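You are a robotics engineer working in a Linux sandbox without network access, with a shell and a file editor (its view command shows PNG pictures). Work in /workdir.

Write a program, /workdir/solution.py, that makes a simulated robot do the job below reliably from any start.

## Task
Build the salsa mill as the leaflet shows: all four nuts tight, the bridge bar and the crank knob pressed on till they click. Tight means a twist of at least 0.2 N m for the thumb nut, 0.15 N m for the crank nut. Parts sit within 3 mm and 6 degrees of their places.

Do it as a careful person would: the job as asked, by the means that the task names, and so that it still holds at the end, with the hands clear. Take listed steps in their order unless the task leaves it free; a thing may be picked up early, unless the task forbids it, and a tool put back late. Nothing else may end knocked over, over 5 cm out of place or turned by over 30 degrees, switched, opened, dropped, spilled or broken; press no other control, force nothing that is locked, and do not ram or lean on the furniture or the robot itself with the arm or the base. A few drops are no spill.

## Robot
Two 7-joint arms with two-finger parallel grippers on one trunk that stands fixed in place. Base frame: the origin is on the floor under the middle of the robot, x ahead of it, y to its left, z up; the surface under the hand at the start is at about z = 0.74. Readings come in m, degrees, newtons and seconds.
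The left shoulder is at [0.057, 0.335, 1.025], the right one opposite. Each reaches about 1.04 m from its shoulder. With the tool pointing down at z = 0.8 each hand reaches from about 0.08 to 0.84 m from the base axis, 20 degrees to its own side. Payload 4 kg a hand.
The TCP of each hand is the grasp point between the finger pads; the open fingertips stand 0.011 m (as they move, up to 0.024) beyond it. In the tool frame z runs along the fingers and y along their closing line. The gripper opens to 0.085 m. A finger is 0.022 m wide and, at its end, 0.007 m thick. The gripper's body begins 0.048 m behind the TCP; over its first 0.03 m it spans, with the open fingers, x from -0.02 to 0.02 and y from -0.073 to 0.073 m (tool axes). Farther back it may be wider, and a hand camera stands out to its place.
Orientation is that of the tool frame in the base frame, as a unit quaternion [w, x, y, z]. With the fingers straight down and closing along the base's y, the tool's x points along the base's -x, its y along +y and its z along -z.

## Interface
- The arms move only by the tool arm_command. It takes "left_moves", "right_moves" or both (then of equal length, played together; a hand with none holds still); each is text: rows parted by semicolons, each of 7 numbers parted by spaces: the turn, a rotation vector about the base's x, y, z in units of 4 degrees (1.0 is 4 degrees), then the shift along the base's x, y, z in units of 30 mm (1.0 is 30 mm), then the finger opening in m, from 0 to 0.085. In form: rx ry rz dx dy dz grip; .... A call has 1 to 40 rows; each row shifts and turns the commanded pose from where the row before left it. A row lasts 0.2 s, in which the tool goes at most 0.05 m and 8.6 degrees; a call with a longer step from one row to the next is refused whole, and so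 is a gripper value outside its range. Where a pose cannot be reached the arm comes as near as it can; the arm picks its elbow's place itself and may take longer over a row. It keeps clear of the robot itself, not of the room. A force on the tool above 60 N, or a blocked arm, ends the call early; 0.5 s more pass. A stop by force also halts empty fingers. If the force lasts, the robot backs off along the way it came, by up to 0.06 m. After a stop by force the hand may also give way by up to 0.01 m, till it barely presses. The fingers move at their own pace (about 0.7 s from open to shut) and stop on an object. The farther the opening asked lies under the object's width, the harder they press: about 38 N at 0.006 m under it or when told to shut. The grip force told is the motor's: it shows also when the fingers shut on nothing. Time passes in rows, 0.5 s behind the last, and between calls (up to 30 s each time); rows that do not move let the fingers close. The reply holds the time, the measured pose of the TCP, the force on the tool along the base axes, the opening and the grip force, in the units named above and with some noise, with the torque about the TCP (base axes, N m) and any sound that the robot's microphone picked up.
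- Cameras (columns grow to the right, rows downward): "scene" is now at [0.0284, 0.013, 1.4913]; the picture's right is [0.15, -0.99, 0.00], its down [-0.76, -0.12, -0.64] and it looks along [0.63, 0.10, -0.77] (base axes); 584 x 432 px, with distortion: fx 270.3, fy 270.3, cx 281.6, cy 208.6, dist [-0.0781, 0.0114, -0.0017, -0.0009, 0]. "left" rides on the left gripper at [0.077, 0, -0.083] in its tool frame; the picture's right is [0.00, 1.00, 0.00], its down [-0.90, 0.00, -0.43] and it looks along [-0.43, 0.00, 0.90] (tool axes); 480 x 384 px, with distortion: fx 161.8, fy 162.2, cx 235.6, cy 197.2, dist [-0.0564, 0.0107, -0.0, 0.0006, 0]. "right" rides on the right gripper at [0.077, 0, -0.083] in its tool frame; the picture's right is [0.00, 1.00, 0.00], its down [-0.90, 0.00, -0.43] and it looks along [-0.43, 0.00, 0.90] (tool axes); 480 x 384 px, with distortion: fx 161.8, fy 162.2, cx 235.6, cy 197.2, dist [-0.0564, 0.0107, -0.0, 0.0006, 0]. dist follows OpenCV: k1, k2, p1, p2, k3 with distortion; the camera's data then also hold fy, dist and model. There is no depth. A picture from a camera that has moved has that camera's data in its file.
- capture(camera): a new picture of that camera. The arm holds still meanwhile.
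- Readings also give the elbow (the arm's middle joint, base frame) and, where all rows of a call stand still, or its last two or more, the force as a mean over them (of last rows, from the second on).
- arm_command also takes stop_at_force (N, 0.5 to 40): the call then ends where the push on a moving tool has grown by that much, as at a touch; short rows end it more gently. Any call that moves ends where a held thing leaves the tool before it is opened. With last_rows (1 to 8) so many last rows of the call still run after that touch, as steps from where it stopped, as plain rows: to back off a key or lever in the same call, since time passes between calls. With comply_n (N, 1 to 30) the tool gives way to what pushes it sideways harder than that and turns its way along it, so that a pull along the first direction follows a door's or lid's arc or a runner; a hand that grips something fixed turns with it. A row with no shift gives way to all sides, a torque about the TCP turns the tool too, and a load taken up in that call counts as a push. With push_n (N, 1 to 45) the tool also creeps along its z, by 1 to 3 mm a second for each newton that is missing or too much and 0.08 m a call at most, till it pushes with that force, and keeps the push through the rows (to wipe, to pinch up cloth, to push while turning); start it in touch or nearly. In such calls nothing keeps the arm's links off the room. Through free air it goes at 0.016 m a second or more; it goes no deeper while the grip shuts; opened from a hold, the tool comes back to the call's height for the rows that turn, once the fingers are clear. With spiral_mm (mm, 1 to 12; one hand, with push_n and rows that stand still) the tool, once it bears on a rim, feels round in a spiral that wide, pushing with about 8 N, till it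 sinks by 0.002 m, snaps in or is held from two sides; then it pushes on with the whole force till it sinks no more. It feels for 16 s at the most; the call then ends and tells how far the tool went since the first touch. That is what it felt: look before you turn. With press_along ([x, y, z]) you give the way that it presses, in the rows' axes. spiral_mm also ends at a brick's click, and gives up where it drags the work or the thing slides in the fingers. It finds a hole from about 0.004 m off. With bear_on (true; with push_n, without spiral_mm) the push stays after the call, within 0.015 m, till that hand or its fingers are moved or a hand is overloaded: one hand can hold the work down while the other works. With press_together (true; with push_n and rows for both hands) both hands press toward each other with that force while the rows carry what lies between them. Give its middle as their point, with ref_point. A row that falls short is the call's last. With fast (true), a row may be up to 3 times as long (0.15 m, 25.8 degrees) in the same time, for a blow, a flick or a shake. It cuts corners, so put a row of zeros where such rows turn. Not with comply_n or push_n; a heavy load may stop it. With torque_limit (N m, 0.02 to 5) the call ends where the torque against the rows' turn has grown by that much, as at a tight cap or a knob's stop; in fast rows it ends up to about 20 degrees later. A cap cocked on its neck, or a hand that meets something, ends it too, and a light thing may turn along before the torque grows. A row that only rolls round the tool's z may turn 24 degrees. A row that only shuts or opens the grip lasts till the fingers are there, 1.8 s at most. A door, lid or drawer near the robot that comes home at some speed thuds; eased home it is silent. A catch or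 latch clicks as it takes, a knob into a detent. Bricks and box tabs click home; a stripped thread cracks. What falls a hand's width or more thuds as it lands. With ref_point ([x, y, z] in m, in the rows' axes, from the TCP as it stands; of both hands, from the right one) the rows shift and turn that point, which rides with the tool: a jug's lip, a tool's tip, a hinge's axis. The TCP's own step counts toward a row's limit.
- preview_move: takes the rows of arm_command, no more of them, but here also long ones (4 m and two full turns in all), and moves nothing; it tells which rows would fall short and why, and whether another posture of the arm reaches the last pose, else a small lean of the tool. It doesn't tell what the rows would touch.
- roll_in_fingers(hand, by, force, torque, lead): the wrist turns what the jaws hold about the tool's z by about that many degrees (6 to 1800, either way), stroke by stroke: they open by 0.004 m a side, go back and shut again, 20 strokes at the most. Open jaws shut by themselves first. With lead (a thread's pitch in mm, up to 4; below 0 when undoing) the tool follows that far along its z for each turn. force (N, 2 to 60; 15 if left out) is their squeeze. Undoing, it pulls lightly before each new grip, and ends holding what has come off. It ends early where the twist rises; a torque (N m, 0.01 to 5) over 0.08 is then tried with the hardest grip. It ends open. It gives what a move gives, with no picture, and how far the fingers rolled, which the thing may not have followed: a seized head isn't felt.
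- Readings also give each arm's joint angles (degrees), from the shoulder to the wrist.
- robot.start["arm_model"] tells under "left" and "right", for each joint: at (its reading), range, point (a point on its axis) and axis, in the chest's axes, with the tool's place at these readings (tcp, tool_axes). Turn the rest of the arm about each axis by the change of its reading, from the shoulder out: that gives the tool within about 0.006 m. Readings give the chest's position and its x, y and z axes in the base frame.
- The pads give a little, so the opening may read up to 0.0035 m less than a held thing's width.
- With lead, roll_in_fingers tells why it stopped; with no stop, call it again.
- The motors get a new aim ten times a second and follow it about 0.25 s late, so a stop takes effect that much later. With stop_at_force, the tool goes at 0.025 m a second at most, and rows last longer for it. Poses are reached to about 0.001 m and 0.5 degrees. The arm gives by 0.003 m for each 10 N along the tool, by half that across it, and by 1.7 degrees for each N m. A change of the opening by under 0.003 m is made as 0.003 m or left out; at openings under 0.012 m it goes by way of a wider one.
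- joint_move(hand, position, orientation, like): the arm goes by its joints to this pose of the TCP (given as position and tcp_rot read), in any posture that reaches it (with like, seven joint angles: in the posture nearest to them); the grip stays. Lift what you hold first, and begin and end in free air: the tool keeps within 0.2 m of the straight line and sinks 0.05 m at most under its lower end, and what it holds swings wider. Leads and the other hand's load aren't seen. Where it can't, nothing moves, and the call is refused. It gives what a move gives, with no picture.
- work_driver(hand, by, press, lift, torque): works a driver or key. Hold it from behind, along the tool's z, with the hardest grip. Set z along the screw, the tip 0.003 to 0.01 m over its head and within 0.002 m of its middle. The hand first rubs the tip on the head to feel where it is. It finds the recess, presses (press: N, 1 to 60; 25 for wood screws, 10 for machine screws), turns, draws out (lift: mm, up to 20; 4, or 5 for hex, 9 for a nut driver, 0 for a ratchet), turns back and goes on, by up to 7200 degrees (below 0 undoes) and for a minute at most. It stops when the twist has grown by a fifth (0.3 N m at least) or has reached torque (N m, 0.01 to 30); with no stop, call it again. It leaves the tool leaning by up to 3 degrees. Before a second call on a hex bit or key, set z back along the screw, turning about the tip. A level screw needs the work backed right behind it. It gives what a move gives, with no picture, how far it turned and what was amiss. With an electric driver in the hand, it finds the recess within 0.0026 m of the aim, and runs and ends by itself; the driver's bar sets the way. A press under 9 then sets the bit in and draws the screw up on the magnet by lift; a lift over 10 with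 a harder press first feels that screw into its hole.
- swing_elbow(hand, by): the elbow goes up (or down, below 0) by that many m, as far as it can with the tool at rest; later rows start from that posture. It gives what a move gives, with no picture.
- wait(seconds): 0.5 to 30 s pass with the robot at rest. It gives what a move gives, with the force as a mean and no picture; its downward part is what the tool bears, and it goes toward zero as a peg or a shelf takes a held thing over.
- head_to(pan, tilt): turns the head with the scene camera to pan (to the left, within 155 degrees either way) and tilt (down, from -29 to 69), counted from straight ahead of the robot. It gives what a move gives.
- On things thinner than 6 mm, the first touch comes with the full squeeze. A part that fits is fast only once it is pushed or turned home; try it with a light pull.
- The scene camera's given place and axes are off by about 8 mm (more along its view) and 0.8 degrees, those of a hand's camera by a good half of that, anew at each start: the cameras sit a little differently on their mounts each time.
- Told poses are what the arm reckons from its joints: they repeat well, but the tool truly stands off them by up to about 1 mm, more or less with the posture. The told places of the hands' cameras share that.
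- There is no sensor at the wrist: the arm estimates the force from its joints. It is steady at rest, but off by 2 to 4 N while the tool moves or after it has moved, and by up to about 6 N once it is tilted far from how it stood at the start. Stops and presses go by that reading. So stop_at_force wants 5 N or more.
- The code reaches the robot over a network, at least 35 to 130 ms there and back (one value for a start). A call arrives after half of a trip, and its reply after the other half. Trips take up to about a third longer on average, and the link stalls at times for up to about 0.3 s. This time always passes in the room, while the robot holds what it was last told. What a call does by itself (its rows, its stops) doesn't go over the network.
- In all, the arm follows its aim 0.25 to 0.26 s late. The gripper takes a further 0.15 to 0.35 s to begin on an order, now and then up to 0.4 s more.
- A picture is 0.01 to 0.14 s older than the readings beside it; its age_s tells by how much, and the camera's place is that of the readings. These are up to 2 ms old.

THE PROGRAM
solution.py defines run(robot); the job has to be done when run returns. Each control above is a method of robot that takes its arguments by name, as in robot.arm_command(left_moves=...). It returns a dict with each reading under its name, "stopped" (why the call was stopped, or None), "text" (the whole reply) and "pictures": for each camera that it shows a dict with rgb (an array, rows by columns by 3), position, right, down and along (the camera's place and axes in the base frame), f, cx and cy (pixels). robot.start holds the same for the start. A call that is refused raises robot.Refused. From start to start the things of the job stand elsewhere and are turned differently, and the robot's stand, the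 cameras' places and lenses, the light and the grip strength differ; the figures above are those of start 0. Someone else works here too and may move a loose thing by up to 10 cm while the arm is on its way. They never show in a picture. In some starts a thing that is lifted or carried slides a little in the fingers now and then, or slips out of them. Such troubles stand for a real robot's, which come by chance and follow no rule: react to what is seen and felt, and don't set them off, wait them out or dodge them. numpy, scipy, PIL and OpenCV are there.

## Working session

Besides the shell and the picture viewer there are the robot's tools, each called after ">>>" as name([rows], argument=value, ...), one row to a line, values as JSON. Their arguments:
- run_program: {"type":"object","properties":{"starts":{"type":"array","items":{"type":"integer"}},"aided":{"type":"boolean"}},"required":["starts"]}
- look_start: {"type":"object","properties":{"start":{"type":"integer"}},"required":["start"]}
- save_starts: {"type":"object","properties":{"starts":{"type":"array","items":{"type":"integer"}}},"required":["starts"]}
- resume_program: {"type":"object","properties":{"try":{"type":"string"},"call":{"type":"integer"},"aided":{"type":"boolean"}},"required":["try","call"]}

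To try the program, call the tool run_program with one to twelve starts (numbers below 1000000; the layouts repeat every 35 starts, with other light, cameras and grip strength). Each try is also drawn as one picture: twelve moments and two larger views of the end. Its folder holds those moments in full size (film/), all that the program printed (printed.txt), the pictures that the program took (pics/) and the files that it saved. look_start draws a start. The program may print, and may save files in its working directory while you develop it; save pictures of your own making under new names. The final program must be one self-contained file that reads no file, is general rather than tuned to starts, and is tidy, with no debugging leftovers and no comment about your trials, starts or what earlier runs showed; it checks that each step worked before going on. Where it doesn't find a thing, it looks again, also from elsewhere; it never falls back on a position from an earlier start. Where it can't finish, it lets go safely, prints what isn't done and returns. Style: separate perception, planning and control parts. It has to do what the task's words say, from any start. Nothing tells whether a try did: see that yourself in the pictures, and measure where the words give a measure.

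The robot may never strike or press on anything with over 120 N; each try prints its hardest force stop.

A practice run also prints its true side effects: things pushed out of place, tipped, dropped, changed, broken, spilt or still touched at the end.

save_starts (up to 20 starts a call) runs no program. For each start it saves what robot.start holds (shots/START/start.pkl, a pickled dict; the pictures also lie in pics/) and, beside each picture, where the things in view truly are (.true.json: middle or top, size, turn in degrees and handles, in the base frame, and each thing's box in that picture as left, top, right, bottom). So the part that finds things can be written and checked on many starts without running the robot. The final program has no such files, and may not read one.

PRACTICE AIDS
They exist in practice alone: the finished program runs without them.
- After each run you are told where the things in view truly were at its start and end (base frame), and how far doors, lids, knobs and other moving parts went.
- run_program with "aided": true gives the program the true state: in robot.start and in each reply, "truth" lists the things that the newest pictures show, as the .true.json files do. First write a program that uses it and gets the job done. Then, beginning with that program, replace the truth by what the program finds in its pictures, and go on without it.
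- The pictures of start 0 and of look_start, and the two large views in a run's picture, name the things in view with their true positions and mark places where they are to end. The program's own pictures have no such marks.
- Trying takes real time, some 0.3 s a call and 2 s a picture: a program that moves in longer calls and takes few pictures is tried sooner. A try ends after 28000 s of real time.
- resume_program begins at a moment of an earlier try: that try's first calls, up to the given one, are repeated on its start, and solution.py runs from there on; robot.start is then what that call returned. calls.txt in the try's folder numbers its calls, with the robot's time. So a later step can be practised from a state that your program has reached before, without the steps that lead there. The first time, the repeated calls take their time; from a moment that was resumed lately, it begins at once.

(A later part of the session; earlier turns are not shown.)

```bash
cd /workdir; cat src/k_reach.py src/l_room.py src/m_grasps.py src/p_arm.py
```

```text
# ======================================================================================
# Planning: reach and paths
# ======================================================================================

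def lean_and_yaw(R):
    """Splits a tool rotation into a lean from straight down (a rotation vector) and a yaw."""
    lean = shortest_turn(-UP, R[:, 2])
    return rotvec_of(lean), azimuth((lean.T @ R @ TOOL_DOWN)[:, 0])


def tool_rotation(yaw, lean=(0, 0, 0)):
    return spin(lean) @ turn(UP, yaw) @ TOOL_DOWN


def lean_toward(direction, angle):
    """The lean that swings the fingers from straight down toward a level direction."""
    return unit(cross(-UP, direction)) * np.radians(angle)


def interpolate(start, end, count, extra_turns=0):
    """Poses from start (left out) to end, with lean and yaw changing evenly."""
    (lean_0, yaw_0), (lean_1, yaw_1) = lean_and_yaw(start.R), lean_and_yaw(end.R)
    yaw_change = wrap(yaw_1 - yaw_0) + 360 * extra_turns
    return [Pose(start.p + (end.p - start.p) * share,
                 tool_rotation(yaw_0 + yaw_change * share, lean_0 + (lean_1 - lean_0) * share))
            for share in np.arange(1, count + 1) / count]


class Reach:
    """A shoulder-elbow-wrist model of one arm with its elbow up, to judge poses before asking the robot."""

    def __init__(self, model, chest):
        points = chest.apply(model["point"])
        self.shoulder = points[1]
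        self.upper, self.fore = norm(points[3] - points[1]), norm(points[5] - points[3])
        self.hand = norm(chest.apply(model["tcp"]) - points[5])
        self.roll_sense = np.sign(np.dot(model["axis"][6], model["tool_axes"][2]))
        self.longest = self.upper + self.fore - 6 * MM
        self.shortest = np.sqrt(self.upper ** 2 + self.fore ** 2
                                + 2 * self.upper * self.fore * np.cos(np.radians(model["range"][3][1] - 4)))

    def posture(self, tool):
        """Span from shoulder to wrist, the elbow's place, and the wrist's twist, bend and roll."""
        wrist = tool.p - self.hand * tool.axis
        span = norm(wrist - self.shoulder)
        outward = (wrist - self.shoulder) / span
        along = min((self.upper ** 2 - self.fore ** 2 + span ** 2) / (2 * span), self.upper)
        elbow = (self.shoulder + outward * along
                 + unit(UP - outward * outward[2]) * np.sqrt(max(self.upper ** 2 - along ** 2, 0)))
        forearm, hinge = unit(wrist - elbow), unit(cross(UP, outward))
        wrist_hinge = unit(cross(forearm, tool.axis))
        twist = np.degrees(np.arctan2(cross(hinge, wrist_hinge) @ forearm, hinge @ wrist_hinge))
        roll = np.degrees(np.arctan2(cross(-wrist_hinge, tool.R[:, 1]) @ tool.axis, -wrist_hinge @ tool.R[:, 1]))
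        return span, elbow, twist, angle_between(forearm, tool.axis), roll

    def strain(self, tool):
        """0 for an easy pose, more near the arm's limits, inf beyond them."""
        span, _, twist, bend, roll = self.posture(tool)
        if not (self.shortest < span < self.longest and 10 < bend < 110 and abs(twist) < 125 and abs(roll) < 160):
            return np.inf
        excess = np.array([(span - self.longest + 0.035) / 0.025, (self.shortest + 0.04 - span) / 0.03,
                           (30 - bend) / 15, (bend - 95) / 15, (abs(twist) - 70) / 40, (abs(roll) - 125) / 25])
        return float((np.maximum(excess, 0) ** 2).sum())

    def route(self, start, roll, waypoints, step, turn_step):
        """Dense poses through the waypoints, turning the way round that keeps the last joint in its range."""
        poses = []
        for end in waypoints:
            options = []
            for extra in (0, -1, 1) if turn_between(start, end) > 20 or norm(end.p - start.p) > 0.15 else (0,):
                samples = [start] + interpolate(start, end, 12, extra)
                rolls = roll + np.cumsum(wrap(np.diff([self.posture(pose)[4] for pose in samples])))
                swept = sum(turn_between(a, b) for a, b in zip(samples, samples[1:]))
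                options.append((20 * max(abs(rolls[-1]) - 170, 0) + swept, swept, extra, rolls[-1]))
            _, swept, extra, roll = min(options)
            count = max(1, int(np.ceil(max(norm(end.p - start.p) / step, swept / turn_step))))
            poses += interpolate(start, end, count, extra)
            start = end
        return poses


class HandModel:
    """The hand's boxes at one opening, laid out for quick tests."""

    def __init__(self, opening):
        boxes = hand_boxes(opening)
        self.axes = np.hstack([box.pose.R for box in boxes])
        self.offsets = np.concatenate([box.pose.p @ box.pose.R for box in boxes])
        self.halves = np.concatenate([box.half for box in boxes])
        self.skin = np.vstack([box.surface(4 * MM if box.half.min() < 4 * MM else 20 * MM) for box in boxes])

    def gap(self, points):
        """The least distance to points given in the tool's frame; below 0 if one is inside."""
        points = points[(np.abs(points[:, 0] - 0.02) < 0.09) & (np.abs(points[:, 1]) < 0.09) & (points[:, 2] < 0.035)]
        beyond = (np.abs(points @ self.axes - self.offsets) - self.halves).reshape(len(points), len(self.halves) // 3, 3)
        return (norm(np.maximum(beyond, 0), axis=2) + np.minimum(beyond.max(2), 0)).min(initial=0.01)


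@functools.cache
def hand_model(opening_mm):
    return HandModel(opening_mm * MM)


def hand_at(opening):
    return hand_model(round(opening / MM))


class Room:
    """All that stands in a hand's way, as points and as a map of heights."""

    CELL = 5 * MM
    LOW, SIZE = np.array([0.0, -1.0]), (260, 400)

    def __init__(self, things):
        self.boards, clouds = [thing for thing in things if thing.kind.tone == "wood"], [np.zeros((0, 3))]
        for thing in things:
            cloud = thing.cloud
            if thing.kind is LEAFLET:
                cloud = np.vstack([cloud + thing.pose.R[:, 1] * side for side in (-0.04, 0.04)])
            clouds.append(cloud[cloud[:, 2] > BOARD_Z + MM] if thing in self.boards else cloud)
        self.cloud = np.vstack(clouds)
        self.places = self.LOW + (np.stack(np.indices(self.SIZE), axis=-1) + 0.5) * self.CELL
        self.floor = np.full(self.SIZE, TABLE_Z)
        for board in self.boards:
            slab = board.kind.shape.bodies[0]
            offsets = (self.places - board.pose.apply(slab.pose.p)[:2]) @ board.pose.R[:2, :2]
            self.floor[(np.abs(offsets) < slab.half[:2]).all(2)] = BOARD_Z
        self.tops = self.floor.copy()
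        np.maximum.at(self.tops, self.cells(self.cloud), self.cloud[:, 2])
        self.safe_tops = ndimage.maximum_filter(self.tops, 7) + 0.018

    def cells(self, points):
        return tuple(np.clip((points[:, :2] - self.LOW) // self.CELL, 0, np.array(self.SIZE) - 1).astype(int).T)

    def lift_needed(self, tool, body):
        """How far the tool must rise for points that ride with it to pass well over everything."""
        points = tool.apply(body)
        return (self.safe_tops[self.cells(points)] - points[:, 2]).max()

    def gap(self, tool, opening, cloud):
        """The least distance between the hand and the table, the boards and a cloud of points."""
        hand = hand_at(opening)
        gaps = [hand.gap(tool.local(cloud))]
        skin = tool.apply(hand.skin)
        low = skin[skin[:, 2] < BOARD_Z + 0.008]
        if len(low):
            gaps.append(2 * (low[:, 2].min() - TABLE_Z - MM))
            gaps += [2 * (board.kind.shape.bodies[0].distance(board.pose.local(low)).min() - MM) for board in self.boards]
        return min(gaps)

    def around(self, point):
        return self.cloud[norm(self.cloud - point, axis=1) < 0.36]

    def free_radius(self):
        """Per cell, how far it is to the nearest thing or board's edge."""
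        level = ndimage.maximum_filter(self.tops, 3) == ndimage.minimum_filter(self.floor, 3)
        return ndimage.distance_transform_edt(level) * self.CELL


# ======================================================================================
# Planning: grasps
# ======================================================================================

class Grasp:
    """A pose of the tool in a thing's frame, with the point that is pinched and the width there."""

    def __init__(self, tool, pinched, width, cost=0.0):
        self.tool, self.pinched, self.width, self.cost = tool, pinched, width, cost


def pinches(centre, closing, up, width, length, depths, leans, cost=0.0):
    """Grasps that close on a line of this length, which runs along `up` through the centre.

    The fingers come from above or leaning about the closing direction, and their tips pass the centre by a depth.
    """
    centre, width = np.array(centre, float) * MM, width * MM
    line = centre + np.linspace(-0.5, 0.5, 21)[:, None] * length * MM * up
    for side, lean, (rank, depth) in itertools.product((1, -1), leans, enumerate(depths)):
        along = turn(closing, lean) @ -up
        R = np.array([cross(side * closing, along), side * closing, along]).T
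        tips = Pose(centre + along * depth * MM, R)
        x, _, z = tips.local(line).T
        touching = ((np.abs(x) < 10.5 * MM) & (z < -MM) & (z > -0.036)).mean() * length
        if touching >= 4:
            yield Grasp(tips.shifted(-along * tip_depth(width)), centre, width,
                        cost + 0.5 * rank + max(1 - touching / min(length, 10), 0))


def round_pinches(centre, width, length, depths, most_lean=90, cost=0.0):
    leans = [lean for lean in range(-most_lean, most_lean + 1, 15) if lean > -180]
    for angle in range(0, 180, 15):
        yield from pinches(centre, heading(angle), UP, width, length, depths, leans, cost)


def wall_pinches(radius, z, slope, width, length, depths, leans):
    for angle in range(0, 360, 10):
        swung = turn(heading(angle + 90), slope)
        yield from pinches(radius * heading(angle) + z * UP, swung @ heading(angle), swung @ UP, width, length, depths,
                           leans)


def end_pinches(height):
    """Grasps on the two ends of a round thing that lies on its side."""
    for up in (X_AXIS, -X_AXIS):
        yield from pinches((0, 0, height / 2), UP, up, height, 12, (6, 2), (0, -25, 25), 1.0)


@functools.cache
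def grasps(kind):
    flat_leans = range(-45, 46, 15)
    families = {
        BASE: [round_pinches((*at, 50), 8, 30, (10,), 45) for at in RODS],
        BOWL: [wall_pinches(48.2, 46, 0, 4.8, 22, (9, 4), (0, -15, 15))],
        LEG: [round_pinches((0, 0, 84), 21.6, 32, (12, 5, 0))],
        RING: [wall_pinches(63, 4, 0, 16, 8, (10, 6, 2.5), (0, -15, 15, -30, 30))],
        THUMB_NUT: [round_pinches((0, 0, 11), 25, 10, (6, 3, 0), 180), end_pinches(16)],
        HOPPER: [wall_pinches(60.4, 42, 16.6, 5, 32, (13, 7), (0, -15, 15))],
        SIEVE: [round_pinches((0, 0, 15), 15.4, 18, (8, 4), 45)],
        ROTOR: [round_pinches((0, 0, 48), 12.4, 32, (12, 5, 0, -3))],
        SPRING: [round_pinches((0, 0, 12), 19.6, 20, (7, 3, 0)), end_pinches(22)],
        BAR: [pinches((x, 0, 4), Y_AXIS, UP, 26, 8, (9, 5, 2.5), flat_leans, abs(x) / 25) for x in (0, -22, 22)],
        CRANK: [*[pinches((x, 0, 4), Y_AXIS, UP, 22, 8, (6.5, 4, 2.5), flat_leans) for x in (14, 32)],
                round_pinches((64, 0, 22), 7.4, 16, (6, 2), cost=3)],
        KNOB: [round_pinches((0, 0, 35.5), 28, 5, (9, 5.5, 3), 180), end_pinches(44)],
        CRANK_NUT: [round_pinches((0, 0, 11), 26.4, 10, (6, 3, 0), 180), end_pinches(16)],
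    }
    return list(itertools.chain(*families[kind]))


def alike_poses(thing):
    """The poses under which a thing is grasped: round ones with their y level, reversible ones also reversed."""
    poses = [thing.pose]
    if thing.kind.either_end:
        poses.append(thing.pose.turned(turn(thing.pose.R[:, 0], 180), thing.middle))
    if not thing.kind.period:
        poses = [pose @ upright((0, 0, 0), azimuth(pose.R[2])) if 1 < pose.tilt < 179 else pose for pose in poses]
    return poses


def backed_off(tool, distance=0.04):
    return tool.shifted(-distance * tool.axis)


# ======================================================================================
# Control
# ======================================================================================

class Setback(Exception):
    """A step did not go as planned; the job may look again and retry."""


class Link:
    """The connection to the robot; keeps its latest readings and what it has heard."""

    def __init__(self, robot):
        self.robot, self.readings, self.heard = robot, robot.start, []

    def call(self, name, **arguments):
        try:
            reply = getattr(self.robot, name)(**arguments)
        except self.robot.Refused as refusal:
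            raise Setback(f"{name} was refused: {refusal}") from refusal
        if "left_position" in reply:
            self.readings = reply
        return reply


class Arm:
    """One arm with its gripper and camera."""

    def __init__(self, link, name):
        self.link, self.name = link, name
        start = link.robot.start
        self.reach = Reach(start["arm_model"][name], Pose(start["chest position"], np.array(start["chest axes"]).T))
        self.camera = Camera()
        self.asked = min(self.opening, FULL_OPENING)
        self.aim = self.pose

    def reading(self, key):
        return self.link.readings[f"{self.name}_{key}"]

    @property
    def pose(self):
        w, x, y, z = self.reading("tcp_rot")
        return Pose(self.reading("position"), Rotation.from_quat([x, y, z, w]).as_matrix())

    @property
    def opening(self):
        return self.reading("gripper_width")

    @property
    def force(self):
        return np.array(self.reading("wrist_force"))

    @property
    def roll(self):
        return self.reading("joint angles")[6] * self.reach.roll_sense

    def rows(self, start, poses):
        rows = []
        for before, after in zip([start] + poses, poses):
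            numbers = [*np.degrees(rotvec_of(after.R @ before.R.T)) / 4, *(after.p - before.p) / 0.03, self.asked]
            rows.append(" ".join(f"{number:.5f}" for number in numbers))
        return "; ".join(rows)

    def play(self, poses, **options):
        """Runs through dense poses; tells whether they ran to their end."""
        for first in range(0, len(poses), 40):
            chunk = poses[first:first + 40]
            reply = self.link.call("arm_command", **{f"{self.name}_moves": self.rows(self.aim, chunk)}, **options)
            self.aim = chunk[-1]
            ended_early = bool(reply["stopped"]) or "out of reach" in reply["text"]
            if ended_early or "push_n" in options or "comply_n" in options:
                self.aim = self.pose
            if ended_early:
                return False
        return True

    def move(self, *waypoints, step=0.04, turn_step=7.5, **options):
        return self.play(self.reach.route(self.aim, self.roll, waypoints, step, turn_step), **options)

    def grip(self, opening):
        self.asked = float(np.clip(opening, 0, FULL_OPENING))
        self.play([self.aim])

    def rest(self, seconds=0.5):
        self.link.call("wait", seconds=seconds)

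    def look(self):
        self.rest()
        picture = self.link.call("capture", camera=self.name)["pictures"][self.name]
        return View(picture, self.camera, self.reading("position"), self.opening)
```

```bash
cd /workdir; cat src/n_plan.py; cat tools/lab.py tools/det.py tools/devx.py tools/tr.sh
```

```text
# ======================================================================================
# Planning: what to do with which hand
# ======================================================================================

FULL_OPENING = 0.085
PICK_LIFT = 0.04
HOVER = 0.022


class Seat:
    """Where a thing is to be set down: at one of these offsets from a host, or from the origin if there is none.

    It meets the host `engage` above the seat, and slides home by itself from `slack` above it.
    """

    def __init__(self, host, offsets, engage=0.0, slack=3 * MM):
        self.host, self.offsets, self.engage, self.slack = host, offsets, engage, slack

    def goal(self, offset):
        return self.host.pose @ offset if self.host else offset


class Transfer:
    """A plan to grasp a thing, which stands at `start`, with an arm and to set it down at an offset of a seat."""

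    def __init__(self, arm, thing, start, grasp, seat, offset):
        self.arm, self.thing, self.start, self.grasp, self.seat, self.offset = arm, thing, start, grasp, seat, offset
        self.opening = self.cost = None

    def key_poses(self):
        pick, place = self.start @ self.grasp.tool, self.seat.goal(self.offset) @ self.grasp.tool
        return [backed_off(pick), pick, pick.raised(PICK_LIFT), place.raised(self.seat.engage + HOVER), place,
                backed_off(place)]


def pose_key(pose):
    return np.round(np.r_[pose.p * 2000, pose.R[:, 1:].ravel() * 100]).astype(int).tobytes()


class Planner:
    """Chooses arms, grasps, viewpoints and paths. Its costs are about 1 for each thing that is slightly awkward."""

    def __init__(self, scene, arms):
        self.scene, self.arms = scene, arms
        self.keep_clear = []

    def room(self, without=None):
        return Room([thing for thing in self.scene.things if thing is not without])

    def strain(self, arm, tool):
        """The arm's strain, with its wrist kept over the table and on its own side."""
        wrist = tool.p - arm.reach.hand * tool.axis
        crossing = -arm.side * wrist[1]
        if not self.scene.low[1] - 0.08 < wrist[1] < self.scene.high[1] + 0.08 or crossing > 0.22 or wrist[0] < 0.17:
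            return np.inf
        return arm.reach.strain(tool) + (max(crossing, 0) / 0.15) ** 2 + (max(0.27 - wrist[0], 0) / 0.07) ** 2

    def effort(self, arm, tool, rise):
        """The cost of working at a pose, if nothing were in the way."""
        lean = angle_between(tool.axis, -UP)
        if lean > 70:
            return np.inf
        poses = tool, tool.raised(rise), backed_off(tool)
        return sum(self.strain(arm, pose) for pose in poses) / 2 + (lean / 50) ** 2

    @staticmethod
    def crowding(room, tool, width, opening, own, squeeze=0.0):
        """The cost of how near the hand comes to things: open along its axis, shut straight up and down."""
        others = room.around(tool.p)
        both = np.vstack([others, own])
        tests = [(tool, opening, both), (tool, width, others),
                 *[(backed_off(tool, back), opening, both) for back in (0.013, 0.026, 0.04)],
                 *[(tool.raised(rise), width, others) for rise in (0.02, 0.045, 0.08, 0.12)],
                 *[(backed_off(tool).raised(rise), opening, both) for rise in (0.03, 0.07)]]
        gap = np.inf
        for test in tests:
            gap = min(gap, room.gap(*test))
            if gap < -squeeze:
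                return np.inf
        return (max(3 * MM - gap, 0) / (1.7 * MM)) ** 2 + (max(7 * MM - gap, 0) / (6 * MM)) ** 2

    def transfers(self, thing, seat, squeeze=0.0, room=None, held=None):
        """Yields ways to bring a thing to a seat, best first. A thing in hand is given with its (arm, grasp)."""
        room, efforts, crowdings = room or self.room(thing), {}, {}
        rise, cloud = seat.engage + HOVER, thing.kind.shape.cloud
        if held:
            picks = [(0.0, held[0], thing.pose, held[1])]
        else:
            picks = [(grasp.cost + self.effort(arm, start @ grasp.tool, PICK_LIFT), arm, start, grasp)
                     for start in alike_poses(thing) for grasp in grasps(thing.kind)
                     if start.R[2] @ grasp.tool.axis < -0.34 for arm in self.arms]
        queue, order = [], itertools.count()

        def add_goals(cost, arm, start, grasp, opening):
            roll = arm.reach.posture(start @ grasp.tool)[4]
            for offset in seat.offsets:
                tool = seat.goal(offset) @ grasp.tool
                key = arm, pose_key(tool)
                if key not in efforts:
                    efforts[key] = self.effort(arm, tool, rise), arm.reach.posture(tool)[4]
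                plan = Transfer(arm, thing, start, grasp, seat, offset)
                plan.opening = opening
                push(cost + efforts[key][0] + abs(efforts[key][1] - roll) / 250, check_goal, plan)

        def check_pick(cost, arm, start, grasp):
            for penalty, gap in ((0, 7 * MM), (0.5, 4.5 * MM), (1.0, 3 * MM)):
                opening = max(grasp.width + 2 * gap, 0.013)
                crowding = self.crowding(room, start @ grasp.tool, grasp.width, opening, start.apply(cloud), squeeze)
                if crowding < 1 or gap == 3 * MM or np.isfinite(crowding) and penalty:
                    return push(cost + penalty + crowding, add_goals, arm, start, grasp, opening)

        def check_goal(cost, plan):
            goal = seat.goal(plan.offset)
            key = pose_key(goal @ plan.grasp.tool)
            if key not in crowdings:
                crowdings[key] = self.crowding(room, goal @ plan.grasp.tool, plan.grasp.width,
                                               release_opening(plan.grasp.width), goal.apply(cloud), squeeze)
            push(cost + crowdings[key], None, plan)

        def push(cost, step, *arguments):
            if cost < 14:
                heapq.heappush(queue, (cost, next(order), step, arguments))

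        for cost, *pick in picks:
            push(cost, *((add_goals, *pick, None) if held else (check_pick, *pick)))
        while queue:
            cost, _, step, arguments = heapq.heappop(queue)
            if step:
                step(cost, *arguments)
            else:
                arguments[0].cost = cost
                yield arguments[0]

    def spare_seat(self, thing, up):
        """A seat on free ground near a thing, where it would rest with this direction up."""
        room, radius = self.room(thing), thing.kind.shape.radius
        x, y = np.moveaxis(room.places, 2, 0)
        margin = np.min([x - self.scene.low[0], y - self.scene.low[1], self.scene.high[1] - y], axis=0)
        free = np.min([room.free_radius(), margin - 0.015,
                       *[norm(room.places - point[:2], axis=2) - 0.125 for point in self.keep_clear]], axis=0)
        needed = norm(top_view(thing.kind, tuple(up))[1][:, :2], axis=1).max()
        cost = (norm(room.places - thing.middle[:2], axis=2) + 2 * np.maximum(np.abs(x - 0.52) - 0.08, 0)
                + 5 * np.maximum(radius + 0.035 - free, 0) + np.where(free > needed + 0.006, 0, np.inf))
        offsets = []
        for _ in range(3):
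            cell = np.unravel_index(np.argmin(cost), cost.shape)
            if np.isfinite(cost[cell]):
                offsets += [upright([*room.places[cell], room.floor[cell]], yaw) @ top_view(thing.kind, tuple(up))[0]
                            for yaw in range(0, 360, 30)]
            cost[norm(room.places - room.places[cell], axis=2) < 0.1] = np.inf
        return Seat(None, offsets)

    def spare_seats(self, thing):
        """Seats to put a thing aside on: upright, or on its side if it is far from upright now."""
        sideways = [up for up in thing.kind.rests if abs(up[2]) < 0.2 and thing.pose.axis[2] < 0.5]
        return (self.spare_seat(thing, up) for up in [UP] + sideways[:1])

    def ways_aside(self, thing, squeeze=0.0, held=None):
        for seat in self.spare_seats(thing):
            yield from itertools.islice(self.transfers(thing, seat, squeeze, held=held), 4)

    def next_moves(self, thing, seat):
        """Yields moves that bring a thing nearer to its seat, best first.

        They go straight to the seat, or to a spare place to grasp it anew, or clear a neighbour out of the way.
        """
        for squeeze in (0.0, 2.5 * MM):
            direct = list(itertools.islice(self.transfers(thing, seat, squeeze), 6))
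            yield from (plan for plan in direct if plan.cost < 7.5)
            if direct and thing.pose.tilt < 10:
                yield from direct
            yield from self.ways_aside(thing, squeeze)
            yield from direct
            for other in self.scene.loose():
                if other is not thing and other.near(thing, 0.04) and not squeeze:
                    room = Room([third for third in self.scene.things if third not in (thing, other)])
                    if any(next(self.transfers(thing, place, room=room), None)
                           for place in (seat, *self.spare_seats(thing))):
                        self.keep_clear.append(thing.middle)
                        yield from self.ways_aside(other)

    def upright_tools(self, point, opening, own, arms=None):
        """(cost, arm, tool) for the fingertips at a point with the tool upright, best first."""
        room = Room([thing for thing in self.scene.things if thing is not own])
        options = []
        for arm, yaw in itertools.product(arms or self.arms, range(0, 360, 15)):
            tool = Pose(point + UP * tip_depth(opening), tool_rotation(yaw))
            cost = self.effort(arm, tool, 0.02) + abs(arm.reach.posture(tool)[4]) / 100
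            if np.isfinite(cost):
                cost += self.crowding(room, tool, opening, opening, np.zeros((0, 3)), 2 * MM)
            options.append((cost + norm((point - arm.reach.shoulder)[:2]) * 5, arm, tool))
        return sorted((option for option in options if np.isfinite(option[0])), key=lambda option: option[0])

    def nearest_arm(self, point):
        return min(self.arms, key=lambda arm: norm(point - arm.reach.shoulder))

    def viewpoints(self, arm, point, distance, count):
        """Poses in free air from which an arm's camera sees a point from well apart."""
        room, body = self.room(arm.load and arm.load.thing), arm.body(FULL_OPENING)
        outward, options = (point - arm.reach.shoulder) * [1, 1, 0], []
        for yaw, lean in itertools.product(range(0, 360, 20), (0,) if arm.load else (0, 20, 38)):
            tool = backed_off(Pose(point, tool_rotation(yaw, lean_toward(outward, lean))), distance)
            lift = max(room.lift_needed(tool, body), 0)
            tool = tool.raised(lift)
            for pull in (0, 0.04, 0.08, 0.14):
                near = tool.shifted(-unit(outward) * pull)
                near = near.raised(max(room.lift_needed(near, body), 0))
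                cost = self.strain(arm, near) + lean / 40 + (near.p[2] - tool.p[2] + lift + pull) / 0.04
                if np.isfinite(cost):
                    options.append((cost, near, near.apply(NOMINAL_MOUNT.p) - point, arm.reach.posture(near)[4]))
                    break
        chosen, roll = [], arm.roll
        for _ in range(count if options else 0):
            best = min(options, key=lambda option: option[0] + abs(option[3] - roll) / 200 + sum(
                (max(48 - angle_between(option[2], other[2]), 0) / 14) ** 2 for other in chosen))
            chosen.append(best)
            roll = best[3]
        return [option[1] for option in chosen]

    def path(self, arm, target):
        """Waypoints to a pose that pass over all things. A load is kept as low as that allows."""
        room, body, start = self.room(arm.load and arm.load.thing), arm.body(arm.asked), arm.aim
        halfway = interpolate(start, target, 2)[0]
        inward = unit((arm.reach.shoulder - halfway.p) * [1, 1, 0])
        options = []
        for pull in (0, 0.08, 0.16, -0.08):
            poses = [start] + arm.reach.route(start, arm.roll, [target], 0.025, 7)
            poses = [pose.shifted(inward * pull * np.sin(np.pi * i / (len(poses) - 1))) for i, pose in enumerate(poses)]
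            lows = np.array([pose.p[2] + room.lift_needed(pose, body) for pose in poses])
            if not arm.load:
                far = norm((target.p - start.p)[:2]) > 0.12
                lows[1:-1] = np.max([lows, [pose.p[2] for pose in poses], [far * 0.87] * len(poses)], axis=0)[1:-1]
            lows = ndimage.maximum_filter1d(lows, 3)
            lows[[0, -1]] = np.maximum(lows[[0, -1]], [start.p[2], target.p[2]])
            heights = np.minimum(np.maximum.accumulate(lows), np.maximum.accumulate(lows[::-1])[::-1])
            poses = [pose.raised(height - pose.p[2]) for pose, height in zip(poses, heights)]
            beyond = sum(not arm.reach.shortest < arm.reach.posture(pose)[0] < arm.reach.longest for pose in poses)
            options.append((beyond + abs(pull) + 1.5 * heights.max(), pull, poses))
            if not beyond and not pull and heights.max() < max(start.p[2], target.p[2]) + 0.05:
                break
        poses = min(options)[2]
        return poses[:1] + poses + [poses[-1], target]

    def mill_site(self, base):
        """Where the base should stand for upright hands to reach all its nuts; None if they do so already."""
        def spare_reach(points, z):
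            wrists = np.concatenate([points, np.full((*points.shape[:-1], 1), z)], axis=-1)
            return np.array([arm.reach.longest - norm(wrists + UP * arm.reach.hand - arm.reach.shoulder, axis=-1)
                             for arm in self.arms])

        def shortfall(centres, angles):
            rods = centres[:, None] + ROD_CIRCLE * MM * np.array([heading(angle)[:2] for angle in angles])
            return 0.02 - np.minimum(spare_reach(rods, 0.925).max(0).min(1), spare_reach(centres, 0.985).min(0))

        here = base.pose.p[:2]
        if shortfall(here[None], base.pose.yaw + np.array([90, 210, 330]))[0] <= 0:
            return None
        sites = here + np.stack(np.meshgrid(np.arange(-0.28, 0, 0.01), np.arange(-0.1, 0.101, 0.01)), -1).reshape(-1, 2)
        sites = sites[sites[:, 0] > self.scene.low[0] + 0.1]
        cost = norm(sites - here, axis=1) + 6 * np.maximum(shortfall(sites, range(0, 360, 20)) + 0.015, 0)
        for board in self.room().boards:
            ways = [np.c_[here + (sites - here) * share, np.full(len(sites), BOARD_Z)] for share in (0.25, 0.5, 0.75, 1)]
            gaps = np.min([board.kind.shape.bodies[0].distance(board.pose.local(way)) for way in ways], axis=0)
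            cost += 2 * np.maximum(0.125 - gaps, 0) + 6 * np.maximum(0.1 - gaps, 0)
        return np.r_[sites[np.argmin(cost)], base.pose.p[2]] if len(sites) else None


def release_opening(width):
    return max(width + 9 * MM, 0.014)
import sys, glob, pickle, os
sys.path.insert(0,'/workdir/tools')
_src=''.join(open(f).read() for f in sorted(glob.glob('/workdir/src/*.py')))
exec(compile(_src,'/workdir/build_src.py','exec')); open('/workdir/build_src.py','w').write(_src)
from mont import mont
VERB=[True]
def note(*a):
    if VERB[0]: print(*a)
def mm(v,d=0): return '('+' '.join(f'{x*1e3:.{d}f}' for x in np.ravel(v))+')'
np.set_printoptions(precision=4, suppress=True, linewidth=170)
def q2R(q): return Rotation.from_quat([q[1], q[2], q[3], q[0]]).as_matrix()
def overlay(view,items,size=460,pad=1.12,gain=1.15,draw=True,centre=None,half=None,label=None):
    if centre is None:
        uv=np.vstack([view.project(p.apply(s.cloud)) for s,p in items[:1]]); uv=uv[uv[:,0]>-500]
        if not len(uv): uv=np.array([[0,0],[480,384]])
        centre=(uv.min(0)+uv.max(0))/2; half=min(max((uv.max(0)-uv.min(0)).max()/2*pad+3,12),260)
    k=size/2/half
    M=np.array([[k,0,size/2-k*centre[0]],[0,k,size/2-k*centre[1]]])
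    im=cv2.convertScaleAbs(cv2.warpAffine(view.rgb[:,:,::-1],M,(size,size),flags=cv2.INTER_CUBIC),alpha=gain)
    for s,p in (items if draw else []):
        P,_,_,o=s.edges(p.local(view.pose.p)); P=p.apply(P); ok=view.shows(P,[(a,b) for a,b in items if b is not p])
        for q,oo in zip(view.project(P[ok])@M[:,:2].T+M[:,2],o[ok]):
            cv2.circle(im,(int(q[0]*8),int(q[1]*8)),8,(0,255,0) if oo else (255,200,0),-1,cv2.LINE_AA,3)
    cv2.putText(im,label or getattr(view,'name',''),(4,16),0,0.55,(255,0,255),2)
    return im
def fit_circle(views,shape,pose,r,z,at=(0,0),fixz=False):
    out=[]
    for blur in (1.5,1.0,0.6,0.5):
        A=[];O=[];S=[]
        class C:
            middle=np.zeros(3)
            def edges(s,eye):
                P,o=Lathe([(0,0),(1,0),(0,1)],at).ring(r*MM,z*MM,1*MM)
                ok=shape.first_hit(eye,P-eye)>1-0.003/np.linalg.norm(eye-P,axis=1)
                return P[ok],np.cross(UP,o)[ok],o[ok],np.ones(ok.sum(),bool)
        e=Edges(C(),pose,views,2.5*blur+1)
        if e.count<10: return '(-)'
        o=pose.local(e.points)-[at[0]*MM,at[1]*MM,0]; o[:,2]=0; o=unit(o)@pose.R.T
        J=np.c_[(e.motion[:,:3]*o).sum(1),e.motion[:,:3]@pose.axis]*MM; x=np.zeros(2)
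        for it in range(8):
            w=e.strengths*np.exp(-0.5*((e.offsets-(J@x)[:,None])/blur)**2); w/=w.sum(1,keepdims=True)+0.25
            x=np.linalg.solve((J*w.sum(1)[:,None]).T@J+np.diag([1e-3,1e6 if fixz else 1e-1]),J.T@(w*e.offsets).sum(1))
        r+=x[0]; z+=x[1]
    return f'({r:.1f},{z:.1f}|{w.sum(1).mean():.2f})'
def mkview(q,cam=None):
    if cam is None:
        cam=Camera()
        if q.get('mount'): cam.mount=Pose(*q['mount'])
        if q.get('grey') is not None: cam.grey=q['grey']
    v=View(q['pic'],cam,q['tcp'],q['w']); v.truth=q.get('truth'); v.arm=q['hand']; return v
def LV(run,n):
    v=mkview(pickle.load(open(glob.glob(f'/workdir/runs/{run}*/v/{n:04d}.pkl')[0],'rb'))); v.name=f'{run[:3]}:{n}'; return v
def raw(v,s=1.0,gain=1.15):
    im=cv2.convertScaleAbs(cv2.resize(v.rgb[:,:,::-1],None,fx=s,fy=s,interpolation=cv2.INTER_CUBIC),alpha=gain); cv2.putText(im,getattr(v,'name',''),(4,16),0,0.55,(255,0,255),2); return im
def show(ims,cols=3,out='m'):
    mont(ims,f'/workdir/view/{out}.png',cols)
NAMES={'mill base':'base','catch bowl':'bowl','mill leg':'leg','carrier ring':'ring','hopper':'hopper','sieve disc':'sieve','paddle rotor':'rotor','coil spring':'spring','crank arm':'crank','thumb nut':'thumb nut','bridge bar':'bar','crank nut':'crank nut','crank knob':'knob'}
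def data(s):
    D=pickle.load(open('/workdir/tools/data.pkl','rb'))[s]; V=[]; C={h:Camera() for h in ('left','right')}
    for f in sorted(glob.glob(f"/workdir/runs/{D['run']}/v/*.pkl")):
        q=pickle.load(open(f,'rb'))
        if q['hand']!='scene':
            v=mkview(q,C[q['hand']]); v.name=f"{s}:{int(f[-8:-4])}"; V.append(v)
    for h in C: C[h].mount=Pose(*D[h]); C[h].grey=table_grey([v for v in V if v.arm==h])
    return V,[dict(t,kind=NAMES[t['name']]) for t in D['truth'] if t['name'] in NAMES]
def survey_only(V):
    return [v for h in ('left','right') for v in [v for v in V if v.arm==h][:-5]]
STARTS=[0,1,2,3,4,5,6,7,11,13,14,15,16,17,18,19]
def tpose(t):
    off={'ring':(0,-.011),'crank':(-.032,0)}.get(t['kind'],(0,0))
    return upright([*t['centre'][:2], t['foot_top_z'][0]], t['yaw'])@Pose([off[0], off[1], 0])
KINDS={k.name:k for k in PARTS}; SHAPES={k.name:k.shape for k in PARTS}
import sys; sys.path.insert(0,'/workdir/tools')
from lab import *
import time
VERB[0]=False
def tc(t): return tpose(t).apply(KINDS[t['kind']].shape.middle) if t['tilt']<2 else np.array(t['centre'])
for s in map(int,sys.argv[1:]):
    V,T=data(s); t0=time.time(); S=Scene(); S.take_stock(V); out=f'{s} {time.time()-t0:.0f}s n={len(S.things)}'; dz=[]
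    for x in S.things:
        tr=[t for t in T if t['kind']==x.kind.name]
        if not tr: continue
        t=min(tr,key=lambda t:norm(tc(t)-x.middle)); e=norm(tc(t)-x.middle); ey=wrap(x.pose.yaw-t['yaw'],x.kind.period) if x.kind.period else 0
        if t['tilt']<1: dz.append(x.pose.p[2]-t['foot_top_z'][0])
        if e>.005 or abs(x.pose.tilt-t['tilt'])>8 or abs(ey)>3 or x.score<.48: out+=f' | {x.kind.name} {x.score:.2f} e{e*1e3:.0f} t{x.pose.tilt:.0f}/{t["tilt"]} y{ey:.0f}'
    print(out,'dz',mm(np.percentile(dz,[10,50,90]),1),flush=True)
    pickle.dump((S.low,S.high,[(x.kind.name,x.pose.p,x.pose.R) for x in S.things]),open(f'/tmp/scene{s}.pkl','wb'))


# ---- development only ----
import pickle, os, time
np.set_printoptions(precision=4, suppress=True, linewidth=170)
_call = Link.call
def _logged(self, name, **kw):
    r = _call(self, name, **kw)
    self.n = getattr(self, 'n', 0) + 1
    if r.get('truth'): self.truth = r['truth']
    if name != 'preview_move' and name != 'capture':
        h = 'left' if 'left_moves' in kw or kw.get('hand') == 'left' else 'right' if 'right_moves' in kw or 'hand' in kw else getattr(self, 'h', 'left')
        self.h = h
        extra = [l for l in r['text'].split('\n') if not l.startswith(('left_', 'right_', 't:', 'chest', 'head', 'left joints allow', 'right joints allow'))]
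        opts = {k: v for k, v in kw.items() if not k.endswith('_moves')}
        with open('trace.txt', 'a') as f:
            print(f"#{self.n} t={r['t']:.0f} {h[0]} {name[:4]} {opts or ''} p={np.array(r[h+'_position'])} F={r[h+'_wrist_force']} T={r[h+'_torque']} w={r[h+'_gripper_width']} gf={r[h+'_gripper_force']} q={[round(x) for x in r[h+'_joint angles']]}", extra or '', file=f)
    if name == 'capture':
        h = kw['camera']; os.makedirs('v', exist_ok=True); a = getattr(self, 'arms', {}).get(h)
        pickle.dump({'pic': r['pictures'][h], 'tcp': self.readings.get(h+'_position'), 'w': self.readings.get(h+'_gripper_width'), 'hand': h,
                     'mount': a and (a.camera.mount.p, a.camera.mount.R), 'grey': a and a.camera.grey, 'truth': r.get('truth')}, open(f'v/{self.n:04d}.pkl', 'wb'))
    return r
Link.call = _logged
_init = Arm.__init__
def _init2(self, link, name, *a):
    _init(self, link, name, *a); link.arms = {**getattr(link, 'arms', {}), name: self}
Arm.__init__ = _init2
def note(link, *a):
    with open('trace.txt', 'a') as f: print(f'== #{getattr(link, "n", 0)}', *a, file=f)
#!/bin/bash
# compact trace: tr.sh RUN [from-line]
f=$(ls -d /workdir/runs/$1*/trace.txt | head -1)
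tail -n +${2:-1} $f | grep -vE ' wait |settle' | sed -E "s/ q=\[[^]]*\]//; s/; the commanded pose now lies on the row's line, as far along as the tool got//; s/the force on the tool changed by as much as was asked/FORCE/; s/ \((left|right) hand\)//; s/arm_ +//; s/np.float64//g" | cut -c1-${3:-330}
```

```bash
cd /workdir; export OMP_NUM_THREADS=1; (python3 tools/det.py 0 1 2 3 4 5 6 7 > /tmp/d1.txt 2>&1 &) ; python3 tools/det.py 11 13 14 15 16 17 18 19 > /tmp/d2.txt 2>&1; sleep 15; cat /tmp/d1.txt /tmp/d2.txt; cat tools/x1.py tools/sv.py
```

```text
0 33s n=20 dz (-1.7 -0.9 0.5)
1 27s n=20 dz (-1.8 -1.0 -0.7)
2 24s n=20 dz (-1.4 -0.6 1.3)
3 23s n=20 | crank nut 0.58 e1 t11/0 y0 dz (-0.7 -0.1 0.6)
4 21s n=20 | rotor 0.70 e1 t102/101 y8 dz (-1.5 -0.0 0.9)
5 22s n=20 dz (-0.6 0.4 0.7)
6 19s n=20 dz (-0.2 0.7 1.3)
7 19s n=20 dz (-0.5 0.7 1.7)
11 26s n=20 | thumb nut 0.63 e2 t14/0 y0 | crank nut 0.51 e3 t14/42 y0 dz (-1.3 0.5 1.5)
13 26s n=20 | thumb nut 0.50 e5 t163/90 y0 dz (-2.4 -1.5 0.1)
14 22s n=20 dz (-1.3 -0.3 0.3)
15 25s n=20 dz (-1.0 -0.0 0.7)
16 21s n=20 dz (-0.7 -0.1 0.7)
17 19s n=20 dz (-1.1 -0.5 0.3)
18 25s n=20 dz (-1.5 -0.4 0.5)
19 30s n=20 dz (-1.9 -0.6 0.3)
def travel(a, target, z=0.99):
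    p = a.aim
    way = [Pose([*p.p[:2], z], p.R)] if p.p[2] < z-0.002 else []
    way += [Pose([*target.p[:2], max(z, target.p[2])], target.R), target]
    if not a.move(*way): note(a.link, 'SHORT')
def things(link, name): return [t for t in link.truth if t['name'] == name]
def calib(a, c):
    out = unit(np.r_[(c-a.reach.shoulder)[:2], 0]); az = azimuth(out); side = np.cross(UP, out); views = []
    sg = 1 if a.name == 'left' else -1
    for yaw, lean, off, z in ((45, (0, 0), (0.0, 0), .93), (110, (0, 0), (-0.0, 0.03), .93), (150, (25, 0), (0.0, 0), .93), (180, (0, 0), (-0.06, 0), .99), (200, (0, 25), (-0.03, 0.0), .94), (250, (0, 0), (0, -0.03), .93), (310, (10, -15), (0.0, 0), .93)):
        l = lean_toward(out, lean[0])+lean_toward(side, lean[1])
        t = Pose([*(c+out*off[0]+side*off[1])[:2], z], tool_rotation(az+sg*yaw, l))
        while not np.isfinite(a.reach.strain(t)) and a.reach.posture(t)[0] > 0.7: t = t.shifted(-out*0.01)
        a.move(t); note(a.link, 'roll pred', a.reach.posture(t)[2:], a.roll); views.append(a.look())
    a.mount, sd = calibrate_mount(views); note(a.link, 'mount', (a.mount.p*1e3).round(2), np.degrees(rotvec_of(NOMINAL_MOUNT.R.T@a.mount.R)), sd*1e3)
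    for v in views: v.pose = v.tool@a.mount
    return views
def park(a):
    s = 1 if a.name == 'left' else -1
    travel(a, Pose([0.36, s*0.42, 1.05], tool_rotation(180+s*15)), 1.03)
def settle(a, t, tol=0.6*MM):
    for k in range(3):
        e = t.p-a.pose.p; note(a.link, 'settle', (e*1e3).round(1))
        if norm(e[:2]) < tol: break
        a.play([a.aim.shifted(e*[1, 1, 0])]*2)
FLAT = looseness(.004, .0003, .2, 3)
def pick(a, name, P, G, w_open, w_close, z=0.99):
    a.asked = w_open
    travel(a, (P@G).raised(0.04), z); v = a.look()
    Q, sc = refine(SHAPES[name], P, [v], FLAT); note(a.link, name, 'seen', sc, ((Q.p-P.p)*1e3).round(1), Q.yaw-P.yaw)
    a.move(Q@G, step=0.015); settle(a, Q@G); a.grip(w_close); a.rest(); hold = a.pose.inverse()@Q
    a.move(a.aim.raised(0.045), step=0.015)
    return inhand(a, name, hold)
def inhand(a, name, hold):
    v = a.look(); fits = []
    for dz in (0, 7, 14, 25):
        Q, sc = refine(SHAPES[name], (v.tool@hold).raised(-dz*MM), [v], looseness((.0005, .001), .002, 3, 3, v.tool.R), blurs=(2.5, 1.5, 1, .6)); fits.append((sc-dz*.003-.1*(dz>0), dz, Q))
    sc, _, Q = max(fits); h = v.tool.inverse()@Q
    note(a.link, name, 'inhand', round(sc, 2), (hold.p*1e3).round(1), (h.p*1e3).round(1), np.degrees(rotvec_of(h.R@hold.R.T)).round(1))
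    return h
def put(a, name, hold, goal, above, w_open, force=10, hover=0.015, over=0.003):
    t = goal@hold.inverse()
    travel(a, t.raised(above+hover), max(0.99, t.p[2]+above+hover)); hold = inhand(a, name, hold); t = goal@hold.inverse()
    a.move(t.raised(above+0.003), step=0.01); settle(a, t.raised(above+0.003))
    a.move(a.aim.raised(-above-0.003-over), step=0.005, stop_at_force=force)
    note(a.link, name, 'seated?', ((a.pose.p-t.p)*1e3).round(1))
    if w_open is not None:
        a.grip(w_open); a.move(a.aim.raised(0.05), step=0.015)
    return t
def top(x, y, z, yaw, width, lean=(0, 0, 0)):
    """grasp with the fingertips at height z (mm) of the part"""
    R = tool_rotation(yaw, lean); return Pose(np.array([x, y, z])*MM-R[:, 2]*tip_depth(width), R)
def tpose(t, off=(0, 0)): return upright([*t['centre'][:2], t['foot_top_z'][0]], t['yaw'])@Pose([off[0], off[1], 0])
def resume(robot):
    s0 = pickle.load(open('/workdir/shots/9/start.pkl', 'rb')); st = pickle.load(open('/workdir/tools/state9.pkl', 'rb'))
    for k in ('arm_model', 'chest position', 'chest axes'): robot.start.setdefault(k, s0[k])
    link = Link(robot); L, R = Arm(link, 'left'), Arm(link, 'right')
    L.mount, R.mount = Pose(*st['left']), Pose(*st['right'])
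    T0 = LV9
    return link, L, R, Pose(*st['B']), lambda n: [t for t in T0 if t['name'] == n]
LV9 = pickle.load(open('/workdir/runs/008_start9/v/0127.pkl', 'rb'))['truth']
def tp(t, off=(0, 0)): return tpose(t, off).raised(-0.0015)
def tru(link, name): note(link, name, [(t['centre'], t['yaw'], t['tilt']) for t in link.truth if t['name'] == name])
def screw(a, torque, n=3, by=1800):
    for k in range(n):
        r = a.link.call('roll_in_fingers', hand=a.name, by=by, lead=1.25, torque=torque); a.aim = a.pose; a.asked = a.opening
        if 'stopped:' in r['text'] or r['stopped']: break
    note(a.link, 'keys', {k: v for k, v in r.items() if not k.startswith(('left', 'right', 'chest', 'head', 'text', 'truth'))})
import sys; sys.path.insert(0,'/workdir/tools')
from lab import *
import argparse
a=argparse.ArgumentParser(); a.add_argument('run'); a.add_argument('n',nargs='+',type=int); a.add_argument('-c',type=int,default=3); a.add_argument('-s',type=float,default=1.2); a.add_argument('--crop',type=int,nargs=4); a.add_argument('-g',type=float,default=1.15)
a=a.parse_args()
if os.path.exists('/workdir/view/m.png'): os.remove('/workdir/view/m.png')
ims=[]
for n in a.n:
    v=LV(a.run,n)
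    if a.crop: v.rgb=v.rgb[a.crop[1]:a.crop[3],a.crop[0]:a.crop[2]]
    ims.append(raw(v,a.s,a.g))
show(ims,a.c)
```

View /workdir/start0/pics/000_scene.png

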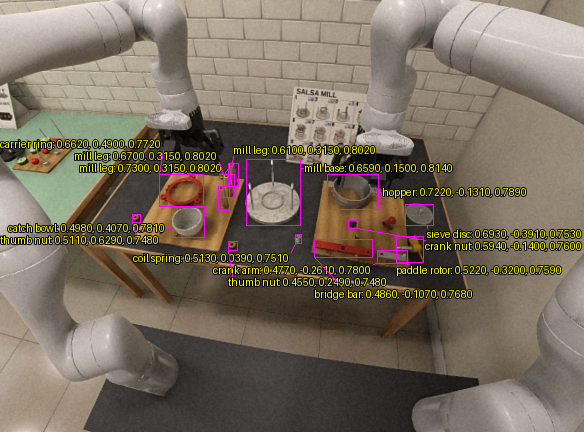

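```bash
cd /workdir; ls runs; for r in 009 010 011 012 013 014 015; do echo "--- $r"; grep -hE "roll|snap|heard" runs/$r*/trace.txt | grep -v "roll pred" | sed -E "s/np.float64//g" | cut -c1-520 | head -14; done; ls runs/015*
```

```text
002_start1
003_start4
004_start4
005_start4
006_start4
007_start4
008_start12
008_start9
009_start9
010_start9
011_start9
012_start9
013_start12
013_start9
014_start0
014_start1
014_start2
014_start4
015_start11
015_start13
015_start14
015_start15
015_start16
015_start17
015_start18
015_start19
015_start3
015_start5
015_start6
015_start7
--- 009
#42 t=272 l roll {'hand': 'left', 'by': 720, 'lead': 1.5, 'torque': 0.3} p=[0.5117 0.1608 0.8982] F=[-0.3, -1.4, 0.6] T=[0.4, -0.4, -0.19] w=0.0385 gf=0.1 q=[-8, 45, -54, 88, 39, 70, 167] ['fingers rolled: 720.0', 'strokes: 5']
#45 t=333 l roll {'hand': 'left', 'by': 720, 'lead': 1.5, 'torque': 0.3} p=[0.5113 0.1612 0.8951] F=[-1.5, 1.1, 0.7] T=[-0.25, -0.47, 0.02] w=0.0385 gf=0.1 q=[-8, 45, -54, 89, 40, 69, 166] ['fingers rolled: 720.0', 'strokes: 5']
--- 010
#1 t=231 l roll {'hand': 'left', 'by': 1800, 'lead': 1.25, 'torque': 0.3} p=[0.5125 0.1603 0.9213] F=[-1.1, -0.2, 1.8] T=[-0.07, -0.34, -0.21] w=0.0 gf=26.4 q=[45, 35, 39, 88, -22, 67, 38] ['fingers rolled: 0.0', 'strokes: 0', 'stopped: the jaws are shut, and hold nothing']
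== #1 keys {'stopped': 'the jaws are shut, and hold nothing', 't': 230.8, 'fingers rolled': 0.0, 'strokes': 0, 'pictures': {}}
#23 t=278 l roll {'hand': 'left', 'by': 1800, 'lead': 1.25, 'torque': 0.3} p=[0.6236 0.0793 0.9155] F=[-0.2, -0.2, 2.2] T=[-0.04, -0.18, 0.11] w=0.0 gf=26.3 q=[39, 50, 35, 58, -25, 78, 0] ['fingers rolled: 150.0', 'strokes: 2', 'stopped: the grip shut on nothing']
== #23 keys {'stopped': 'the grip shut on nothing', 't': 278.5, 'fingers rolled': 150.0, 'strokes': 2, 'pictures': {}}
#48 t=372 l roll {'hand': 'left', 'by': 1800, 'lead': 1.25, 'torque': 0.3} p=[0.499  0.0238 0.8927] F=[-0.3, -1.5, -0.4] T=[0.22, -0.36, -0.01] w=0.0141 gf=0.1 q=[9, 48, -50, 81, 39, 68, 166] ['fingers rolled: 730.0', 'strokes: 7']
#49 t=431 l roll {'hand': 'left', 'by': 1800, 'lead': 1.25, 'torque': 0.3} p=[0.498  0.0236 0.8936] F=[-1.5, 0.1, 0.4] T=[-0.13, -0.24, -0.2] w=0.0141 gf=0.1 q=[8, 48, -53, 82, 41, 68, 164] ['fingers rolled: 720.0', 'strokes: 5']
#50 t=472 l roll {'hand': 'left', 'by': 1800, 'lead': 1.25, 'torque': 0.3} p=[0.4983 0.0235 0.894 ] F=[0.0, -0.4, 1.6] T=[0.0, -0.27, -0.01] w=0.0143 gf=0.0 q=[12, 44, -42, 82, 33, 64, 124] ['fingers rolled: 281.0', 'strokes: 4', 'stopped: it turns too hard, or the strokes slip, at about 0.17 N m']
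== #50 keys {'stopped': 'it turns too hard, or the strokes slip, at about 0.17 N m', 't': 472.2, 'fingers rolled': 281.0, 'strokes': 4, 'pictures': {}}
--- 011
--- 012
#97 t=136 r arm_ {'stop_at_force': 35} p=[ 0.5343 -0.1585  0.8438] F=[-6.7, -1.4, 21.7] T=[-0.04, 0.09, 0.05] w=0.0 gf=22.6 q=[8, 40, -18, 90, 15, 52, 49] ['heard: snap']
#150 t=226 r roll {'hand': 'right', 'by': 360, 'lead': 1.25, 'torque': 0.25} p=[ 0.5607 -0.1633  0.8686] F=[0.6, 0.6, -0.1] T=[-0.11, 0.16, -0.02] w=0.0411 gf=0.1 q=[43, 43, 42, 88, -33, 60, -152] ['fingers rolled: 360.0', 'strokes: 3']
== #150 keys {'stopped': None, 't': 226.5, 'fingers rolled': 360.0, 'strokes': 3, 'pictures': {}}
#153 t=260 r roll {'hand': 'right', 'by': 360, 'lead': 1.25, 'torque': 0.25} p=[ 0.5605 -0.164   0.8692] F=[-1.0, 0.7, -0.2] T=[0.03, -0.19, 0.01] w=0.0411 gf=0.1 q=[43, 43, 42, 88, -32, 60, -152] ['fingers rolled: 360.0', 'strokes: 3']
== #153 keys {'stopped': None, 't': 259.9, 'fingers rolled': 360.0, 'strokes': 3, 'pictures': {}}
#156 t=294 r roll {'hand': 'right', 'by': 360, 'lead': 1.25, 'torque': 0.25} p=[ 0.5614 -0.1629  0.8708] F=[-1.3, -0.1, -0.7] T=[0.15, -0.07, 0.09] w=0.0411 gf=0.1 q=[43, 43, 42, 88, -32, 60, -153] ['fingers rolled: 360.0', 'strokes: 3']
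== #156 keys {'stopped': None, 't': 293.5, 'fingers rolled': 360.0, 'strokes': 3, 'pictures': {}}
--- 013
#96 t=137 r arm_ {'stop_at_force': 35} p=[ 0.5355 -0.1614  0.844 ] F=[-6.3, -1.6, 22.1] T=[-0.26, 0.25, 0.04] w=0.0 gf=22.8 q=[8, 40, -18, 91, 15, 51, 50] ['heard: snap']
#161 t=274 r roll {'hand': 'right', 'by': 720, 'lead': 1.25, 'torque': 0.25} p=[ 0.5632 -0.1625  0.8671] F=[-0.2, 0.2, -0.9] T=[0.04, 0.14, -0.07] w=0.0411 gf=0.1 q=[43, 45, 44, 84, -31, 64, -153] ['fingers rolled: 720.0', 'strokes: 5']
#164 t=334 r roll {'hand': 'right', 'by': 720, 'lead': 1.25, 'torque': 0.25} p=[ 0.5631 -0.1623  0.8677] F=[-1.2, 0.6, -0.3] T=[-0.09, 0.01, -0.15] w=0.0416 gf=0.0 q=[42, 45, 42, 84, -30, 64, -154] ['fingers rolled: 720.0', 'strokes: 5']
#167 t=396 r roll {'hand': 'right', 'by': 720, 'lead': 1.25, 'torque': 0.25} p=[ 0.5618 -0.1629  0.8678] F=[-0.4, -0.4, -1.5] T=[0.11, 0.12, 0.07] w=0.0416 gf=0.0 q=[43, 45, 43, 84, -31, 64, -154] ['fingers rolled: 720.0', 'strokes: 5']
#170 t=418 r roll {'hand': 'right', 'by': 720, 'lead': 1.25, 'torque': 0.25} p=[ 0.5623 -0.1646  0.8681] F=[0.0, 1.2, 0.5] T=[-0.18, 0.15, -0.06] w=0.0411 gf=0.1 q=[19, 39, 1, 84, 0, 57, -17] ['fingers rolled: 12.0', 'strokes: 2', 'stopped: the twist at the wrist rose to the torque asked for']
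#208 t=480 r arm_ {'stop_at_force': 35} p=[ 0.5005 -0.1536  0.9011] F=[-8.6, -2.7, 31.8] T=[-0.07, 0.4, 0.05] w=0.0 gf=22.9 q=[13, 31, -13, 94, 8, 55, 53] ['heard: snap']
--- 014
--- 015
runs/015_start11:
calls.txt
film
film.png
pics
printed.txt
solution.py
trace.txt
v

runs/015_start13:
calls.txt
film
film.png
pics
printed.txt
solution.py
trace.txt
v

runs/015_start14:
calls.txt
film
film.png
pics
printed.txt
solution.py
trace.txt
v

runs/015_start15:
calls.txt
film
film.png
pics
printed.txt
solution.py
trace.txt
v

runs/015_start16:
calls.txt
film
film.png
pics
printed.txt
solution.py
trace.txt
v

runs/015_start17:
calls.txt
film
film.png
pics
printed.txt
solution.py
trace.txt
v

runs/015_start18:
calls.txt
film
film.png
pics
printed.txt
solution.py
trace.txt
v

runs/015_start19:
calls.txt
film
film.png
pics
printed.txt
solution.py
trace.txt
v

runs/015_start3:
calls.txt
film
film.png
pics
printed.txt
solution.py
trace.txt
v

runs/015_start5:
calls.txt
film
film.png
pics
printed.txt
solution.py
trace.txt
v

runs/015_start6:
calls.txt
film
film.png
pics
printed.txt
solution.py
trace.txt
v

runs/015_start7:
calls.txt
film
film.png
pics
printed.txt
solution.py
trace.txt
v
```

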